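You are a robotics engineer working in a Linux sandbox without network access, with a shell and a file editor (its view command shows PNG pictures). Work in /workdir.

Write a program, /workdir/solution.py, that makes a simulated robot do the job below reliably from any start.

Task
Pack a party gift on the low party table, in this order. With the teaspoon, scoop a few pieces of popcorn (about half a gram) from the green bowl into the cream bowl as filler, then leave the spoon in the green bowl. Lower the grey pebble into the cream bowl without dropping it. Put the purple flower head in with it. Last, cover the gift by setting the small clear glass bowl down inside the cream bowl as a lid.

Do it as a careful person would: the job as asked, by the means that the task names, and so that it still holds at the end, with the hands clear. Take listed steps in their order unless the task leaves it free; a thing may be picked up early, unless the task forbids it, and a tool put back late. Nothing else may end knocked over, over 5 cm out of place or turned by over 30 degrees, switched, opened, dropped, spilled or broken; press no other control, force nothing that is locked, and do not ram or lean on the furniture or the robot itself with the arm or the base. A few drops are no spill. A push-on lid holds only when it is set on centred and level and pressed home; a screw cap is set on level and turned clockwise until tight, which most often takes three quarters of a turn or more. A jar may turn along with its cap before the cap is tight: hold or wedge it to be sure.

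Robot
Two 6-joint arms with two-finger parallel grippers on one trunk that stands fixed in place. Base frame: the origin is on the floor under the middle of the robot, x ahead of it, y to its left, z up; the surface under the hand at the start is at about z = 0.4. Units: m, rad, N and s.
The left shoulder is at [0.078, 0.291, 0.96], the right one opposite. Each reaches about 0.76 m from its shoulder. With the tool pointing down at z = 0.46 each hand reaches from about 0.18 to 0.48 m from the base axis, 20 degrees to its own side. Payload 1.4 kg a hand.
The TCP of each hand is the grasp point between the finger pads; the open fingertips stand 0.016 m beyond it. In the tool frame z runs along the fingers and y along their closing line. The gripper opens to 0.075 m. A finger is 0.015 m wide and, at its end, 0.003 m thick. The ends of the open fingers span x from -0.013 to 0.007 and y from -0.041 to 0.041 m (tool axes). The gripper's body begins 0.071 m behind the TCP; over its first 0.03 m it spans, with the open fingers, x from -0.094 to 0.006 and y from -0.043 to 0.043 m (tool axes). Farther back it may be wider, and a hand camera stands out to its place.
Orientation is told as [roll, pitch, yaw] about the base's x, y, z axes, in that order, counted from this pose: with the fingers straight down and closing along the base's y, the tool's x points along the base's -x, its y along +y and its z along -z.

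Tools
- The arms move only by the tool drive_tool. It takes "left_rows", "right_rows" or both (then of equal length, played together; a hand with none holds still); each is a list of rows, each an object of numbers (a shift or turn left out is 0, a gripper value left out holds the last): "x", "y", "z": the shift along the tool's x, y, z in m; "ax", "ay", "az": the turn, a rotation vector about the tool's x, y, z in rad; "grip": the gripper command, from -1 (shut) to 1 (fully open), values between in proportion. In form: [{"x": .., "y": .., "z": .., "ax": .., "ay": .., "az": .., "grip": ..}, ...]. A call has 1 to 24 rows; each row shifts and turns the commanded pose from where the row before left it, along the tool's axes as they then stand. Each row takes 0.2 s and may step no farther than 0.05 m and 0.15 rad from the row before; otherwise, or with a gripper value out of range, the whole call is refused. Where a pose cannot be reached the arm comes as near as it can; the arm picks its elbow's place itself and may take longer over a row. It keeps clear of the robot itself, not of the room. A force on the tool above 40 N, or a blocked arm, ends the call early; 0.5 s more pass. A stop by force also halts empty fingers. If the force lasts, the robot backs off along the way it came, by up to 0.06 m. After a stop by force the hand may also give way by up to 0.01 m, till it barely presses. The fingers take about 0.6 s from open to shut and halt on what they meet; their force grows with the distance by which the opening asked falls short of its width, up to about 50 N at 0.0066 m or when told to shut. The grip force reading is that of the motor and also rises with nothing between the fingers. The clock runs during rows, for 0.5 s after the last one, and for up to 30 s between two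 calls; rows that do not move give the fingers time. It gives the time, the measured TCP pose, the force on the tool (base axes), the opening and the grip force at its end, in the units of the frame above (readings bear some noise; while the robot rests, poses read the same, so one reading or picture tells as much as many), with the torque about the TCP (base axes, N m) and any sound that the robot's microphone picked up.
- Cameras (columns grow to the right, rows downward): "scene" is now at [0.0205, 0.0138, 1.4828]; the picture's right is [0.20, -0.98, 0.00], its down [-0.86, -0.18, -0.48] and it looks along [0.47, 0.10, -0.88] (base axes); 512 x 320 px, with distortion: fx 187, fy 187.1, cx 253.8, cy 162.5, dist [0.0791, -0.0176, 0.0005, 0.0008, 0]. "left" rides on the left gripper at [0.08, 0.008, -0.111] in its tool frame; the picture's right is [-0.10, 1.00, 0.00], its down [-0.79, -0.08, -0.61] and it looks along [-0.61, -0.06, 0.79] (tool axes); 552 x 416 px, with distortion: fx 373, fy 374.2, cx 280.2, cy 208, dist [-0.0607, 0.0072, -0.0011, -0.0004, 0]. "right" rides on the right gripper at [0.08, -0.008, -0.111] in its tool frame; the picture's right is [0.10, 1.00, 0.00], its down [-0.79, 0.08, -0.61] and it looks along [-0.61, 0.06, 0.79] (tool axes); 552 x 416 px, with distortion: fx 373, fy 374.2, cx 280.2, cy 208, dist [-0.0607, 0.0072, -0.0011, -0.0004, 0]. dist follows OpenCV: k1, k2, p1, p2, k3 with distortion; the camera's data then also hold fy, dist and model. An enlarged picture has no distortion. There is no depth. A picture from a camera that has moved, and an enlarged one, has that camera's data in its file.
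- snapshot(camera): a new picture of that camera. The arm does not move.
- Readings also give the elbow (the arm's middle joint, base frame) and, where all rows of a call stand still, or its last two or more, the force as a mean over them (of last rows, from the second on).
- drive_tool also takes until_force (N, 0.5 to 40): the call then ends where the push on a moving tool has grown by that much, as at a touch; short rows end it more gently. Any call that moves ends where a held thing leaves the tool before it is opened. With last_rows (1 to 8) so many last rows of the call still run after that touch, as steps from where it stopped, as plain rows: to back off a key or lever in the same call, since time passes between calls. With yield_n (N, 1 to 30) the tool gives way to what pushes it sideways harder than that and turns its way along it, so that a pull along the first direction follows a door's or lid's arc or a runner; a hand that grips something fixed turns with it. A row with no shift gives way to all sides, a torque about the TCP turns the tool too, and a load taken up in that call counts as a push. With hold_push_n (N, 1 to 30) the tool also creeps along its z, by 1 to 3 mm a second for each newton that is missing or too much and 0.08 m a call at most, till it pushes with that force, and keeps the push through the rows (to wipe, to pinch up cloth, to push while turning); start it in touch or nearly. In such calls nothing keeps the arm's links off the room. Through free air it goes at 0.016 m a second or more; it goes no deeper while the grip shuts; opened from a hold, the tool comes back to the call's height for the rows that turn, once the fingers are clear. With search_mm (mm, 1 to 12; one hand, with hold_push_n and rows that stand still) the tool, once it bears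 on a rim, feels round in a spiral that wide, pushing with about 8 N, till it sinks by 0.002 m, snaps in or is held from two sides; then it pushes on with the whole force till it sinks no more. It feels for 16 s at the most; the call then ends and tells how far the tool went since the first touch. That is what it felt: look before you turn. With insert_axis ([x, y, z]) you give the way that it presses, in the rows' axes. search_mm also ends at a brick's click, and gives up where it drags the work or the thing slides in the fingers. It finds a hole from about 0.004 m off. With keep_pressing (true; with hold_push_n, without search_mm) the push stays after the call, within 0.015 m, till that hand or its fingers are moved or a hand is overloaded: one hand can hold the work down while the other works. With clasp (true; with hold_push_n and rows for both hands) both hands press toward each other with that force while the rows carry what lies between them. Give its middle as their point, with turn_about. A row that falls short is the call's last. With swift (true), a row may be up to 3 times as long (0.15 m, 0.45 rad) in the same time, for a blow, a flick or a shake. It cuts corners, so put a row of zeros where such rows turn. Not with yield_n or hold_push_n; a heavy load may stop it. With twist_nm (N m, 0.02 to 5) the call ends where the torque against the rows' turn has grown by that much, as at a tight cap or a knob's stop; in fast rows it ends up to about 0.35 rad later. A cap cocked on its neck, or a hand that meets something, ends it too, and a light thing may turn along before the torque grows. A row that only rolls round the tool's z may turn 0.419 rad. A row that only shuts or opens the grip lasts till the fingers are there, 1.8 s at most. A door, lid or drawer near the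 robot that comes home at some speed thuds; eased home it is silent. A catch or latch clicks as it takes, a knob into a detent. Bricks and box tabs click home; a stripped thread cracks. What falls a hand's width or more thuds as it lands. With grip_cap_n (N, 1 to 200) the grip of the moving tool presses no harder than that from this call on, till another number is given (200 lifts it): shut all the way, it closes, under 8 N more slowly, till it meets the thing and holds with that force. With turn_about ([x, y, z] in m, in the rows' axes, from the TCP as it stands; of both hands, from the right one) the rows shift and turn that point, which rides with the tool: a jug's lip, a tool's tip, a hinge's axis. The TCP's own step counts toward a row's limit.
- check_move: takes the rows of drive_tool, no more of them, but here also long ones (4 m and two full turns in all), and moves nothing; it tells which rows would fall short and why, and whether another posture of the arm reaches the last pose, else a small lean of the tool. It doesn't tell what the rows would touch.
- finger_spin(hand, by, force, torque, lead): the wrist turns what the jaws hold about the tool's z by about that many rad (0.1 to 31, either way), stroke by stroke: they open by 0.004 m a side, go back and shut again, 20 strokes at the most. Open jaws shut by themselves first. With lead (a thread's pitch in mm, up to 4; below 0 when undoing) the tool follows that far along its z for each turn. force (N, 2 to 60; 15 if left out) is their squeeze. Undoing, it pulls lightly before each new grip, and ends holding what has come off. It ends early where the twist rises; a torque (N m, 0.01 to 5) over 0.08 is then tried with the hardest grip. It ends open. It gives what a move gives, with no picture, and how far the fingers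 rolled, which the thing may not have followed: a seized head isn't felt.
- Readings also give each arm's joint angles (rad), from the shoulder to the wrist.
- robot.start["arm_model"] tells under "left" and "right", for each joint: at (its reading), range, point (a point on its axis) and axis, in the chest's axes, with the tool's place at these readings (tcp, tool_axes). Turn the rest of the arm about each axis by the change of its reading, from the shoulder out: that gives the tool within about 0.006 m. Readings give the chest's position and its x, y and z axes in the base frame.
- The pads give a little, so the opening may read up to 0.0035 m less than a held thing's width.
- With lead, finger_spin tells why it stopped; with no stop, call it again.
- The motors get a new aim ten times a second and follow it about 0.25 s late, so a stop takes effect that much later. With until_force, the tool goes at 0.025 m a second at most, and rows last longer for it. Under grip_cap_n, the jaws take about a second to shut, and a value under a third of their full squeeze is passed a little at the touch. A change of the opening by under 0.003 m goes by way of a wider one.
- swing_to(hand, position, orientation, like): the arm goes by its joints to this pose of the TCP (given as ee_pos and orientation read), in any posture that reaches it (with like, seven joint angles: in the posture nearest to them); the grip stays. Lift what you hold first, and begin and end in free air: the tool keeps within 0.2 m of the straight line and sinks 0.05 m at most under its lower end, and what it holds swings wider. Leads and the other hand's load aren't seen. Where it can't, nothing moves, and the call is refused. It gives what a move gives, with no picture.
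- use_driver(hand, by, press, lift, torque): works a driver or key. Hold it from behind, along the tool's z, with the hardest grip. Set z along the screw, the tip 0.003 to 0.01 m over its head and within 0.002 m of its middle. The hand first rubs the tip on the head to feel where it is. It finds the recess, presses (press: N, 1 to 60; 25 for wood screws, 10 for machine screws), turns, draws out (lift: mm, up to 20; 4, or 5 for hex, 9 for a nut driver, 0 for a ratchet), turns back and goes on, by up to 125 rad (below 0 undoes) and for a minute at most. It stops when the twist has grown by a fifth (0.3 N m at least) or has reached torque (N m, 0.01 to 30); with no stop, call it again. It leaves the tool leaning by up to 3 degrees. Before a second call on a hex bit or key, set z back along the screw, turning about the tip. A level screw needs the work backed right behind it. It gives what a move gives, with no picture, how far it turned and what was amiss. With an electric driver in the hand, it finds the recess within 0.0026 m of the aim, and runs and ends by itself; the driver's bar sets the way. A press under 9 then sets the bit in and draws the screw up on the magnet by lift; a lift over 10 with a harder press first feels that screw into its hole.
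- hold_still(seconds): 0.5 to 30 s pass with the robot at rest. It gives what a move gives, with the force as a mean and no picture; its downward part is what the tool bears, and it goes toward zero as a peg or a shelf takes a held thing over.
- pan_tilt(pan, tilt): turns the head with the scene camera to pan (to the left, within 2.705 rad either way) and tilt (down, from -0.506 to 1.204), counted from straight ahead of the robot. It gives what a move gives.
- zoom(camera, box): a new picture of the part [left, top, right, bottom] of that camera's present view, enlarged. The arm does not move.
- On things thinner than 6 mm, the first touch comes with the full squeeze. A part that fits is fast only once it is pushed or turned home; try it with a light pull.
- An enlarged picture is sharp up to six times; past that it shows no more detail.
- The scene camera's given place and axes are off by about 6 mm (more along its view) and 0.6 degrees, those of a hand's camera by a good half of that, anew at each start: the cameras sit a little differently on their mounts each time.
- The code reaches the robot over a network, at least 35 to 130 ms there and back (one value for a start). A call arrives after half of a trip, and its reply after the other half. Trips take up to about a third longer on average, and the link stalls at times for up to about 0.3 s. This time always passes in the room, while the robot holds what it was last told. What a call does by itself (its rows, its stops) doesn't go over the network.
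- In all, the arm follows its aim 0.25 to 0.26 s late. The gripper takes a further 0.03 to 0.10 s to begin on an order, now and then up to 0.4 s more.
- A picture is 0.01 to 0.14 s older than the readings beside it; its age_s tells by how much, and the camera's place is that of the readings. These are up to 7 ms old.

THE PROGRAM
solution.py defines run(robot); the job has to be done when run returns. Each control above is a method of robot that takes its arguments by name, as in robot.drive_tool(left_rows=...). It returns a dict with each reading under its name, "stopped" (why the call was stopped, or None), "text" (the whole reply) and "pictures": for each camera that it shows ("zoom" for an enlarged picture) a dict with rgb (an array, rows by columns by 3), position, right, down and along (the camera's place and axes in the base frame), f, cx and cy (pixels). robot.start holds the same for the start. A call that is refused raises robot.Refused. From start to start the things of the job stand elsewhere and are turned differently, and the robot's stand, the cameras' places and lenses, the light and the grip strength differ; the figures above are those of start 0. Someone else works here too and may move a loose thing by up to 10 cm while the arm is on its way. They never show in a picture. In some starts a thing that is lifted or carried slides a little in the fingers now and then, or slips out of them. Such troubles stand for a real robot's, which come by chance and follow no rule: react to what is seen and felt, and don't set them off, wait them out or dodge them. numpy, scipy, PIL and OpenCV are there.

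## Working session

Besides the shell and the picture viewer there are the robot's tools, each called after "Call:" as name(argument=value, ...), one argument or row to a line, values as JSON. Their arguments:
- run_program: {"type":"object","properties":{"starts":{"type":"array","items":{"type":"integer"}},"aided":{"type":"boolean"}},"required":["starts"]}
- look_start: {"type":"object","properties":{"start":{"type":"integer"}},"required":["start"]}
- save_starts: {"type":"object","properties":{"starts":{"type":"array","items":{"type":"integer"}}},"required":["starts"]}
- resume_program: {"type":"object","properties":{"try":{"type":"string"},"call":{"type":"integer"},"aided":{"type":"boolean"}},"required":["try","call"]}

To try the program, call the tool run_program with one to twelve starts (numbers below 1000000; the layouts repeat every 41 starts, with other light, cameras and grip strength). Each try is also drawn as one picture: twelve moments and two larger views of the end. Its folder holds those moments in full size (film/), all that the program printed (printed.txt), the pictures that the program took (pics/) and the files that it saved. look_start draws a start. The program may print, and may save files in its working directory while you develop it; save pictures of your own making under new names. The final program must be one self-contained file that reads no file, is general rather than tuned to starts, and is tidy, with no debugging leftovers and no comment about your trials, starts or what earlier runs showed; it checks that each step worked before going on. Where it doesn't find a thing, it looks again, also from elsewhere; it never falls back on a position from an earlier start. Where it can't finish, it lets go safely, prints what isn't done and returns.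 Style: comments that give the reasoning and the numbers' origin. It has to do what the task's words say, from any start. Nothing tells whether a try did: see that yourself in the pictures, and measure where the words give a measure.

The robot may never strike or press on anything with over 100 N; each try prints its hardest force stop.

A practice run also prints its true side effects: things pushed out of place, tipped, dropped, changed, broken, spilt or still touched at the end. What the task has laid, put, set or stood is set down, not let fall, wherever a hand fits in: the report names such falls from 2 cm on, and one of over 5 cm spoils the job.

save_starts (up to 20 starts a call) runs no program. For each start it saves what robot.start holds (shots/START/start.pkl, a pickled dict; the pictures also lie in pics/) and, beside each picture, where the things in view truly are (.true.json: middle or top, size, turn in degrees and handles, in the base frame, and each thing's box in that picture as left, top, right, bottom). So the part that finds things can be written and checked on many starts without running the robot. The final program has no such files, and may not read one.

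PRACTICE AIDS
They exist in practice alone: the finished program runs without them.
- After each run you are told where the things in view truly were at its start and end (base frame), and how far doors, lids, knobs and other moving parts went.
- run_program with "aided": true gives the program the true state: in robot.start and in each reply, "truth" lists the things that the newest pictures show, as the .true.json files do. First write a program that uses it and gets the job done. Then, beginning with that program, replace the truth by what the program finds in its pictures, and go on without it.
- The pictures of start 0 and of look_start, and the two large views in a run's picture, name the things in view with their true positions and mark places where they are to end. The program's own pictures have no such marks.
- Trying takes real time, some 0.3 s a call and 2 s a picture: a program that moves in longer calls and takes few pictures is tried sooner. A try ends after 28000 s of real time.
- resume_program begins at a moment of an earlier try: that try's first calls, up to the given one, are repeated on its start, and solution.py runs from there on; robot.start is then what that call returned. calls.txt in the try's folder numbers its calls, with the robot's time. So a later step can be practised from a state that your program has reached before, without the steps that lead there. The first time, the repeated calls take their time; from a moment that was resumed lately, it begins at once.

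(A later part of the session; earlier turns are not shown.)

View /tmp/m1.png

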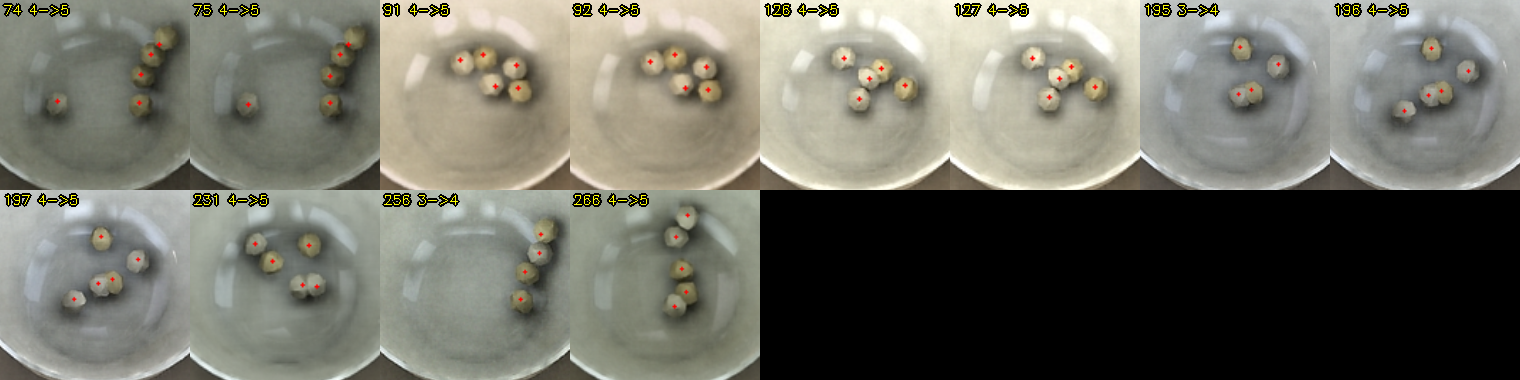

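View /tmp/m.png

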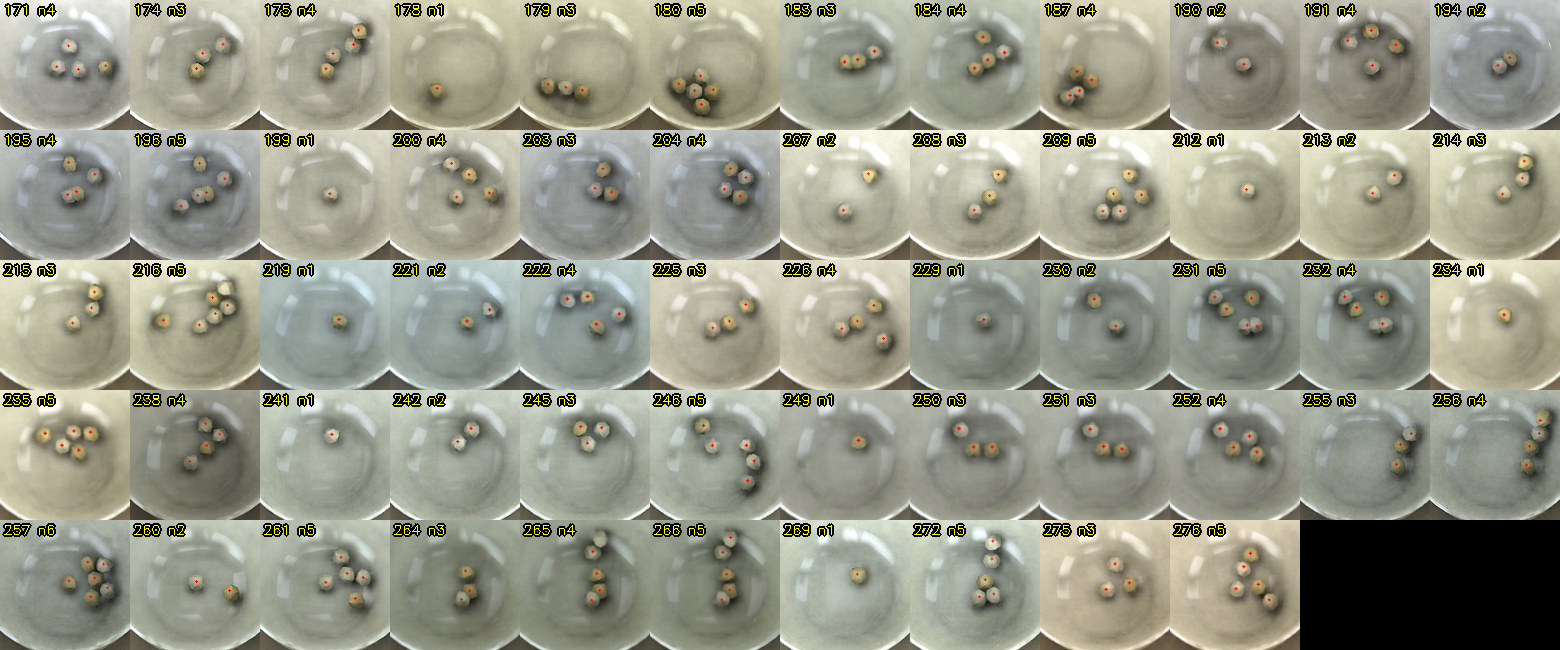

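```bash
cd /workdir && ls && ls src dev && cat dev/build.sh && wc -l src/*.py
```

```text
__pycache__
dev
log.txt
pics
runs
shots
solution.py
src
start0
dev:
ba.py
ba2.py
base0.py
base1.py
build.sh
common.py
cream_labels.pkl
debug.py
ed.py
ends.py
evl.py
exp1.py
exp10.py
exp2.py
exp3.py
exp4.py
exp5.py
exp6.py
exp7.py
exp8.py
exp9.py
kin.py
lane.py
layouts.pkl
lg.sh
load.py
mock.py
mont.py
moves.py
plan.py
pnp0.py
pop.py
popeval.py
popset.py
sheet.py
spoon_labels.pkl
spoon_points.pkl
sum.py
tab.py
tab2.py

src:
05_about.py
10_geometry.py
15_shapes.py
20_belief.py
30_vision.py
32_fingers.py
35_looks.py
37_popcorn.py
40_motion.py
50_world.py
60_planning.py
65_search.py
68_handling.py
70_spoon.py
80_gift.py
90_run.py
#!/bin/bash
# build.sh [experiment.py] : joins the parts with the practice logging
cd /workdir; cat src/[0-9]*.py $1 dev/debug.py > solution.py; python3 -m py_compile solution.py && wc -l solution.py
    13 src/05_about.py
   165 src/10_geometry.py
   109 src/15_shapes.py
    90 src/20_belief.py
   289 src/30_vision.py
    14 src/32_fingers.py
   173 src/35_looks.py
    52 src/37_popcorn.py
   187 src/40_motion.py
   167 src/50_world.py
    73 src/60_planning.py
    91 src/65_search.py
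   122 src/68_handling.py
   335 src/70_spoon.py
   267 src/80_gift.py
    73 src/90_run.py
  2220 total
```

```bash
cd /workdir && cat src/70_spoon.py
```

```text
# --------------------------------------------------------------------------- the spoon

SPOON_TIP = SPOON_LINE[0] * [1, 0, 1]
HOLD_AT = -15 * MM  # 85 mm from the tip: the fingers stay above the rim, the handle is 6 mm wide
SPOON_GAP = 22 * MM  # by which the fingers are wider than the spoon as they go down around it


def spoon_section(along):
    """The spoon's width and height at these places along it."""
    return (np.interp(along, SPOON_LINE[::-1, X], SPOON_LINE[::-1, k]) * f
            for k, f in ((Y, 2), (Z, 1)))


def spoon_grasps(along, lean, spin=0.0, tilt=0.0):
    """Grasps across the spoon, leaning toward its tip, with the fingertips on the table."""
    along = along + 0 * lean
    _, height = spoon_section(along)
    return pinch(turn(X, tilt) @ aimed(0.0, lean, spin), 28 * MM, np.c_[along, 0 * along, height])


# The grasps that scoop: the hand leans forward, so it stands upright when the spoon dips.
SCOOPING_LEANS = np.arange(20, 41, 5) * DEG
SCOOPING_GRASPS = spoon_grasps(HOLD_AT, SCOOPING_LEANS)
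# The frame on the handle where they hold it, and how far it may be from its place there.
PINCH_POINT = shift(HOLD_AT, 0, 7.5 * MM) @ turn(Y, -9.5 * DEG)
IN_PINCH = np.array([4 * MM, 0.7 * MM, 2 * MM, 20 * DEG, 2 * DEG, 0.5 * DEG])
FLAT_PINCH = 4.9 * MM  # the fingers read 5.4-6 mm on a flat handle, and less as it rolls
HANDLE = HandleLook(PINCH_POINT)


def flatten_spoon(hand):
    """Press the handle's flat end onto the table with the nearly shut fingers.

    Once moved, the spoon tends to rest on the side of its cup, rolled by up to 20
    degrees. A pinch keeps that roll, and from there the spoon creeps onto its edge.
    """
    lean, spin = grid(np.arange(-45, 46, 15) * DEG, [0, np.pi])
    press = best_grasp(hand, "spoon", spoon_grasps(-50 * MM, lean, spin),
                       0.3 * abs(lean - 30 * DEG) + 0.1 * spin, 2 * MM)
    if press is not None:
        touch_down(hand, "spoon", press, 2 * MM)
        hand.rise(10 * MM, step=3 * MM)


def pinch_spoon(hand, grasp):
    if "spoon" in hand.world.handled:
        flatten_spoon(hand)
    width, _ = spoon_section(grasp[X, 3])
    touch_down(hand, "spoon", grasp, width + SPOON_GAP)
    take(hand, "spoon", grasp, 200, 0.6 * width, width + 8 * MM)  # rolled on edge it is 2 mm


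def look_at_hold(hand):
    """Look how the spoon sits in the fingers, and give the angle by which it is rolled.

    The handle's end curves up, so a roll bends its outline; over bare paper that tells the
    roll to 5 degrees. The end's place tells how far the spoon has slid along.
    """
    world = hand.world
    start = world.where("spoon") @ PINCH_POINT
    sighting = HANDLE.trace(world.view(hand.side), start, IN_PINCH)
    if not sighting or sighting.share * sighting.shown < 0.4:
        return 0.0
    slide, _, _, roll, _, _ = six_of(np.linalg.inv(start) @ sighting.pose)
    held = hand.held() @ PINCH_POINT @ shift(slide) @ np.linalg.inv(PINCH_POINT)
    world.belief.put("spoon", held, IN_HAND, hand.side)
    return abs(roll)


def shifting_plan(hand):
    """The tool's way, from a grasp on, that brings the spoon to lie better for the hand.

    Best is with the tip pointing away from the shoulder, well within reach. The wrist
    may not turn far enough for that at once, so a part of the turn counts too.
    Gives None if no part of the spoon can be pinched.
    """
    world = hand.world
    spoon = world.where("spoon")
    along, lean, spin, tilt = grid(
        MM * np.array([-42, -15, 0, 12, 47]), np.arange(-45, 46, 15) * DEG, [0, np.pi],
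        np.array([-14, 0, 14]) * DEG)
    grasps = spoon_grasps(along, lean, spin, tilt)
    # The handle's end is too thin, and the cup too wide, for a tilted pinch.
    usable = ((tilt == 0) | (abs(along) < 20 * MM)) & (
        hand.reserve(shift(z=-5 * MM) @ spoon @ grasps) > 0)
    grasp_cost = (2 * abs(tilt) + 0.3 * abs(lean) + 12 * abs(along))[usable]
    grasps = grasps[usable]

    radius, aside, swing = grid(np.arange(0.38, 0.49, 0.025), np.arange(-0.2, 0.21, 0.1),
                                np.arange(-200, 201, 20) * DEG)
    way = outward(hand, place_of(spoon)) + aside
    step = hand.chain.base[:2] + radius[:, None] * np.c_[np.cos(way), np.sin(way)] - spoon[:2, 3]
    part = np.linspace(0, 1, 7)
    moves = shift(step[:, :1] * part, step[:, 1:] * part) @ spoon @ turn(Z, swing[:, None] * part)
    points = apply(moves, SKINS["spoon"][::4])
    # 45 mm beside the spoon are for the hand that takes it again.
    free = ((world.inland(points[:, -1]).min(-1) > 15 * MM) & (world.room(points).min(-1) > 10 * MM)
            & (world.room(points[:, -1] + [0, 0, 0.05]) > 45 * MM))
    askew = abs(wrap(bearing(moves[:, -1, :3, X]) - way))
    reserve = hand.reserve(shift(z=-5 * MM) @ moves[:, -1:] @ SCOOPING_GRASPS[1:4]).max(-1)
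    move_cost = (np.where(reserve > 0.05, 0.2 * askew, 3 + askew + 10 * radius)
                 + 0.1 * abs(swing) + 4 * np.linalg.norm(step, axis=1))[free]
    ways = (moves[free, None] @ grasps[:, None]).reshape(-1, len(part), 4, 4)
    best = choose(hand, ways, (move_cost[:, None] + grasp_cost).ravel(), 50 * MM)
    return None if best is None else ways[best]


def has_spoon(world, bowl):
    """Look with the head whether the spoon lies in this bowl."""
    if "spoon" not in world.handled or not world.stands("spoon"):
        return False
    park(world.hands["right"])
    view = world.view("scene", world.place(bowl) + [0, 0, 0.04], 0.24)
    pose = spoon_on_rim(view, world.place(bowl)) if world.see(view, bowl) else None
    if pose is not None:
        world.belief.put("spoon", pose, IN_BOWL)
    return pose is not None


def lift_out_spoon(hand):
    """Take the spoon out of a bowl into which it has slipped."""
    opening = 20 * MM
    grasp = best_grasp(hand, "spoon", SCOOPING_GRASPS, abs(SCOOPING_LEANS - 30 * DEG), opening,
                       least_room=-2 * MM)
    if grasp is None:
        raise Trouble("the spoon lies out of reach in a bowl")
    goal, source = hand.world.where("spoon") @ grasp, hand.source
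    hand.grip(opening)
    hand.travel(shift(z=HOVER) @ goal)
    sink_to(hand, goal, above=0)
    take(hand, "spoon", grasp, 200, 1.5 * MM, 14 * MM)
    hand.source = source  # its place on the table
    hand.rise(HOVER, step=8 * MM)


def take_spoon(hand):
    """Take the spoon by its handle, after shifting and turning it on the table if need be."""
    if any(has_spoon(hand.world, bowl) for bowl in BOWLS):
        return lift_out_spoon(hand)
    tolerance = 13 * DEG
    for _ in range(8):
        inspect(hand, "spoon")
        grasp = best_grasp(hand, "spoon", SCOOPING_GRASPS, abs(SCOOPING_LEANS - 30 * DEG), 30 * MM)
        if grasp is not None:
            pinch_spoon(hand, grasp)
            hand.rise(30 * MM)
            if look_at_hold(hand) < tolerance and hand.opening > FLAT_PINCH:
                return
            set_down(hand, hand.source)
            tolerance += 7 * DEG  # glare can feign a roll, and a slightly rolled spoon still scoops
            continue
        spoon, way = hand.world.where("spoon"), shifting_plan(hand)
        if way is None:
            draw_in(hand, "spoon", np.array([SPOON_CUP, SPOON_LINE[-3] * [1, 0, 1]]))
        else:
            pinch_spoon(hand, np.linalg.inv(spoon) @ way[0])
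            hand.follow(shift(z=8 * MM) @ way[1:], step=12 * MM)
            hand.feel_down(20 * MM)
            let_go(hand, SPOON_GAP)
    raise Trouble("the spoon cannot be brought to lie well")


# --------------------------------------------------------------------------- the popcorn

# The arm cannot weigh so little, so the pieces are counted. A bowlful of 36 has 7 g,
# which is 0.19 g a piece: three come nearest to half a gram.
PIECES = 3

# Ways in a bowl, by the tip's place from its foot (ahead, up; mm) and the dip in degrees.
# The tip dives into the heap, runs 4 mm over the floor and climbs the far wall, which keeps the
# pieces on the spoon while it levels. Each dip is the least at which the handle clears the rim.
DIVE = [(-8, 75, 49), (-8, 28, 49), (-5, 9, 49), (10, 8, 44), (26, 9, 38)]
SCOOP = DIVE + [(38, 14, 32), (47, 23, 26), (54, 35, 19), (59, 48, 13), (61, 62, 7), (55, 72, 5),
                (35, 60, 15), (35, 105, -5)]  # the last nod sheds what hangs over the cup's edge
LAY_DOWN = DIVE + [(28, 8, 34)]  # the handle ends 2 mm over the rim
LEVEL = -5 * DEG  # the dip at which the cup's edge is level


def way_in_green(hand, waypoints, heap=None):
    """The tool's poses along these waypoints, in the direction that suits the arm best.

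    The pieces do not roll back into the lane that a scoop has cleared. So heap, a view of
    the bowl, is used to take a full one.
    """
    bowl = hand.world.place("green bowl")
    heading, roll, aside = (a[:, None] for a in grid(
        np.arange(-120, 121, 10) * DEG, np.arange(-24, 25, 12) * DEG, MM * np.array([-10, 0, 10])))
    ahead, up, dip = (np.array(waypoints) * [MM, MM, DEG]).T
    lane = shift(*bowl) @ turn(Z, outward(hand, bowl) + heading) @ shift(0, aside)
    spoon = (lane @ shift(ahead, 0, up) @ turn(Y, dip) @ turn(X, roll * ramp(dip, 0, 49 * DEG))
             @ shift(*-SPOON_TIP))
    cost = (0.2 * abs(heading - 0.8) + abs(roll) + 15 * abs(aside))[:, 0]
    if heap:
        swept = apply(lane[:, 0], box(range(0, 41, 4), range(-10, 11, 4), [15]))
        cost -= 2 * np.nan_to_num(heap.sample(popcorn_in_green(heap), heap.pixels(swept))).mean(-1)
    return best_way(hand, spoon @ np.linalg.inv(hand.held()), cost, hand.opening)


def go_through_green(hand, waypoints, heap=None):
    hand.travel(way_in_green(hand, waypoints, heap)[0])
    if not has_stayed(hand, "green bowl"):
        raise Trouble("the green bowl is not where it was")
    look_at_hold(hand)
    way = way_in_green(hand, waypoints, heap)
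    hand.follow(way[:2], step=10 * MM)
    hand.settle(way[1])
    hand.follow(way[2:], step=4 * MM, swing=2.5 * DEG, touching=True)


def carry_level(hand, pose):
    hand.move(pose, step=12 * MM, swing=3 * DEG)


def tip_back(hand, dip):
    """Dip the spoon over the green bowl (degrees), so that the topmost pieces fall back."""
    way = way_in_green(hand, [(35, 105, -5), (25, 50, dip), (35, 105, -5)])
    carry_level(hand, way[0])
    hand.follow(way[1:], step=8 * MM, swing=4 * DEG)


def showing_pose(hand):
    """The spoon level over the green bowl's far edge: there the head sees it against the paper."""
    bowl, eye = hand.world.place("green bowl"), place_of(hand.world.mounts["scene"])
    heading = np.arange(60, 121, 10) * DEG
    cup = shift(*bowl) @ turn(Z, bearing(bowl - eye)) @ shift(50 * MM, 0, 0.135)
    spoon = cup @ turn(Z, heading) @ turn(Y, LEVEL) @ shift(*-SPOON_CUP)
    tools = spoon @ np.linalg.inv(hand.held())
    return best_way(hand, tools[:, None], abs(heading - 95 * DEG), hand.opening)[0]


def pouring_way(hand):
    """Tool poses from a level spoon over the cream bowl to one tipped by 68 degrees or more.

    The pieces are rough and cling up to about 55 degrees. The spoon goes down toward
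    the far wall before it rolls, so that they fall a short way and stay together there.
    """
    bowl = hand.world.place("cream bowl")
    choices = grid(np.arange(-100, 121, 20) * DEG, np.array([0, 45]) * DEG,
                   np.array([8, 20, 32]) * MM, np.array([0, 22]) * MM,
                   np.array([30, 42, 58, 75]) * MM,
                   np.arange(10, 71, 10) * DEG, np.arange(-80, 81, 10) * DEG)
    steep = abs(np.arccos(np.prod(np.cos(choices[-2:]), 0)) - 73 * DEG) < 5 * DEG
    heading, swing, ahead, short, up, dip, roll = (choice[steep, None] for choice in choices)
    sunk, rolled = np.array([[0, 0.4, 0.7, 0.9, 1], [0, 0, 0.2, 0.6, 1]])
    cup = (shift(*bowl) @ turn(Z, outward(hand, bowl)) @ shift(-short) @ turn(Z, heading)
           @ shift(ahead - 20 * MM * (1 - sunk**2), 0, 0.1 + sunk * (up - 0.1))
           @ turn(Z, swing * (1 - rolled)) @ turn(Y, LEVEL + sunk**2 * (dip - LEVEL))
           @ turn(X, roll * rolled))
    # Pieces may ride on the very edge of the cup. The bowl's rim is at 66 mm, and would catch them.
    riders = apart(apply(cup, box([-15, 25], [-17, 17], [14])), bowl).max((1, 2))
    cost = (15 * up + 0.2 * swing + 0.1 * abs(heading - 0.7))[:, 0] - 10 * apart(
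        place_of(cup[:, -1]), bowl) + 200 * np.maximum(riders - 46 * MM, 0)
    tools = cup @ shift(*-SPOON_CUP) @ np.linalg.inv(hand.held())
    return best_way(hand, tools, cost, hand.opening, hand.load(), least_room=4 * MM)


def pour(hand):
    for _ in range(3):
        carry_level(hand, pouring_way(hand)[0])
        if has_stayed(hand, "cream bowl"):
            way = pouring_way(hand)
            carry_level(hand, way[0])
            hand.follow(way[1:], step=8 * MM, swing=5 * DEG)
            return hand.follow(way[-2::-1], step=15 * MM)
    raise Trouble("the cream bowl is not where it was")


def view_of_cream(world):
    view = world.view("scene", world.place("cream bowl") + [0, 0, 0.03], 0.2)
    if not world.see(view, "cream bowl"):
        search(world, "cream bowl")
        raise Trouble("the cream bowl is not where it was")
    return view


def popcorn_in_cream(world):
    return pieces_in_bowl(view_of_cream(world), world.place("cream bowl"))


def popcorn_on_spoon(hand, gleams=NOTHING):
    """The pieces' places from the cup. gleams are those that the empty spoon seems to have."""
    world = hand.world
    carry_level(hand, showing_pose(hand))
    cup = apply(world.where("spoon"), SPOON_CUP[None])[0]
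    pieces = pieces_on_spoon(world.view("scene", cup, 0.15), cup) - cup
    return pieces[np.all(apart(pieces[:, None], gleams) > 5 * MM, axis=1)]


def spoonful(hand, most, gleams):
    """Scoop, and tip back what is too much. Tells whether one to most pieces are on the spoon."""
    world = hand.world
    go_through_green(hand, SCOOP, world.view("scene", world.place("green bowl"), 0.2))
    count = len(popcorn_on_spoon(hand, gleams))
    for dip in (32, 41, 49):
        if count > most:
            tip_back(hand, dip)
            count = len(popcorn_on_spoon(hand, gleams))
    return 0 < count <= most


def scoop_popcorn(world):
    """Bring spoonfuls until the head counts enough pieces in the cream bowl."""
    hand = world.hands["right"]
    park(world.hands["left"])
    if not hand.holds:
        take_spoon(hand)
    hand.travel(showing_pose(hand))
    gleams = popcorn_on_spoon(hand)
    for _ in range(12):
        count = len(popcorn_in_cream(world))
        if count > PIECES:
            print(f"The cream bowl has {count} pieces of popcorn instead of {PIECES}.")
        if count >= PIECES:
            return
        if hand.opening < FLAT_PINCH:
            break
        if spoonful(hand, PIECES - count, gleams):
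            pour(hand)
            carry_level(hand, showing_pose(hand))
    set_down(hand, hand.source)  # to be taken afresh
    raise Trouble("the spoon does not bring enough popcorn")


def leave_spoon(world):
    hand = world.hands["right"]
    if has_spoon(world, "green bowl"):
        return
    if not hand.holds:
        take_spoon(hand)
    go_through_green(hand, LAY_DOWN)
    let_go(hand, 16 * MM)
    if not has_spoon(world, "green bowl"):
        raise Trouble("the spoon is not in the green bowl")
```

```bash
cd /workdir && dev/build.sh && python3 -c "
print([ (41*k+l) for k,l in zip(range(2001,2013), [14,15,16,17,18,19,20,21,22,23,24,25])])"; cat dev/sum.py; cat dev/ends.py
```

```text
2313 solution.py
[82055, 82097, 82139, 82181, 82223, 82265, 82307, 82349, 82391, 82433, 82475, 82517]
# sum.py runnumber : one line per start with what happened
import sys,glob,re
for f in sorted(glob.glob(f'/workdir/runs/{int(sys.argv[1]):03d}_start*/log.txt'),key=lambda f:int(f.split('start')[1].split('/')[0])):
    o=[]; last=None
    for l in open(f):
        t=l[:6].strip(); l=l[7:].strip(); m=None
        if l.startswith('COUNT'): m=('s' if 'spoon' in l else 'c')+l.split()[-1]
        elif l.startswith('TROUBLE'):
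            m=f"[{t} {l[8:]}]"; key=(t,l.split(' ',2)[2])
            if key==last: m=None
            last=key
        elif l.startswith('ODD'): m=f'[{t} {l[:150]}]'
        elif l.startswith('NOT STAYED'): m=f'moved@{t}'
        elif re.match(r'>> (draw_in|shifting_plan|make_way|rake_flower|search|set_down|give_up|flatten_spoon)',l) and float(t)>20: m=l.split()[1]
        elif re.match(r'. grip 0 ',l): m='w'+l.split()[-2]
        elif l.startswith('TOUCH') and 'load' in l: m=('T' if 'True' in l else 'F')+l.split()[-1]
        elif l.startswith('ROLL'): m='r'+l[5:].replace(' x ','x').replace(' tilt ','t') if 'tilt' in l else None
        elif l.startswith('NOTE'): m=f'<{l[5:]}>'
        elif l.startswith('HELD'):
            v=[float(x) for x in re.findall(r'-?\d+\.?\d*',l)]
            if max(map(abs,v[:3]))>16 or abs(v[5]-v[6])>12: m=f'[{t} {" ".join(l.split()[1:])}]'.replace('true-believed ','')
        elif 'Error' in l: m=l
        if m: o.append(m)
    print(f.split('/')[-2][4:],' '.join(o)[:900])
# ends.py NNN : the gift after the flower, and at the end
exec(open('/workdir/dev/load.py').read())
ims=[];lab=[]
for f in sorted(glob.glob(f'/workdir/runs/{int(sys.argv[1]):03d}_start*'),key=lambda f:int(f.split('start')[1])):
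    st,R,ch=load(f); s=f.split('start')[1]
    idx=[i for i,r in enumerate(R) if r['tag'].startswith('is_in_cream') and not r['holder'].get('glass bowl')]
    if not idx: continue
    for i in idx[-3:]:
        v=view_of(f,i); c=place_of(v.belief.thing('cream bowl',v.joints))
        T={t['name']:t for t in R[i]['truth'] or []}; B=[t for t in R[i]['truth'] or [] if t['name']=='snack bowl']
        l=s
        if B:
            b=min(B,key=lambda t:apart(t['centre'],c))['centre']
            for n in ('painted pebble','fresh flower head','glass rinse bowl'):
                if n in T and apart(T[n]['centre'],b)<0.06: l+=' %s r%.0f z%.0f t%d'%(n[0],apart(T[n]['centre'],b)*1e3,T[n]['centre'][2]*1e3-400,T[n]['tilt'])
        print(l)
        ims.append(crop(v.rgb[...,::-1],v.pixels((c+[0,0,0.035])[None])[0],135,260)); lab.append(s)
mont(ims,'/tmp/m.png',6,1,lab)
```

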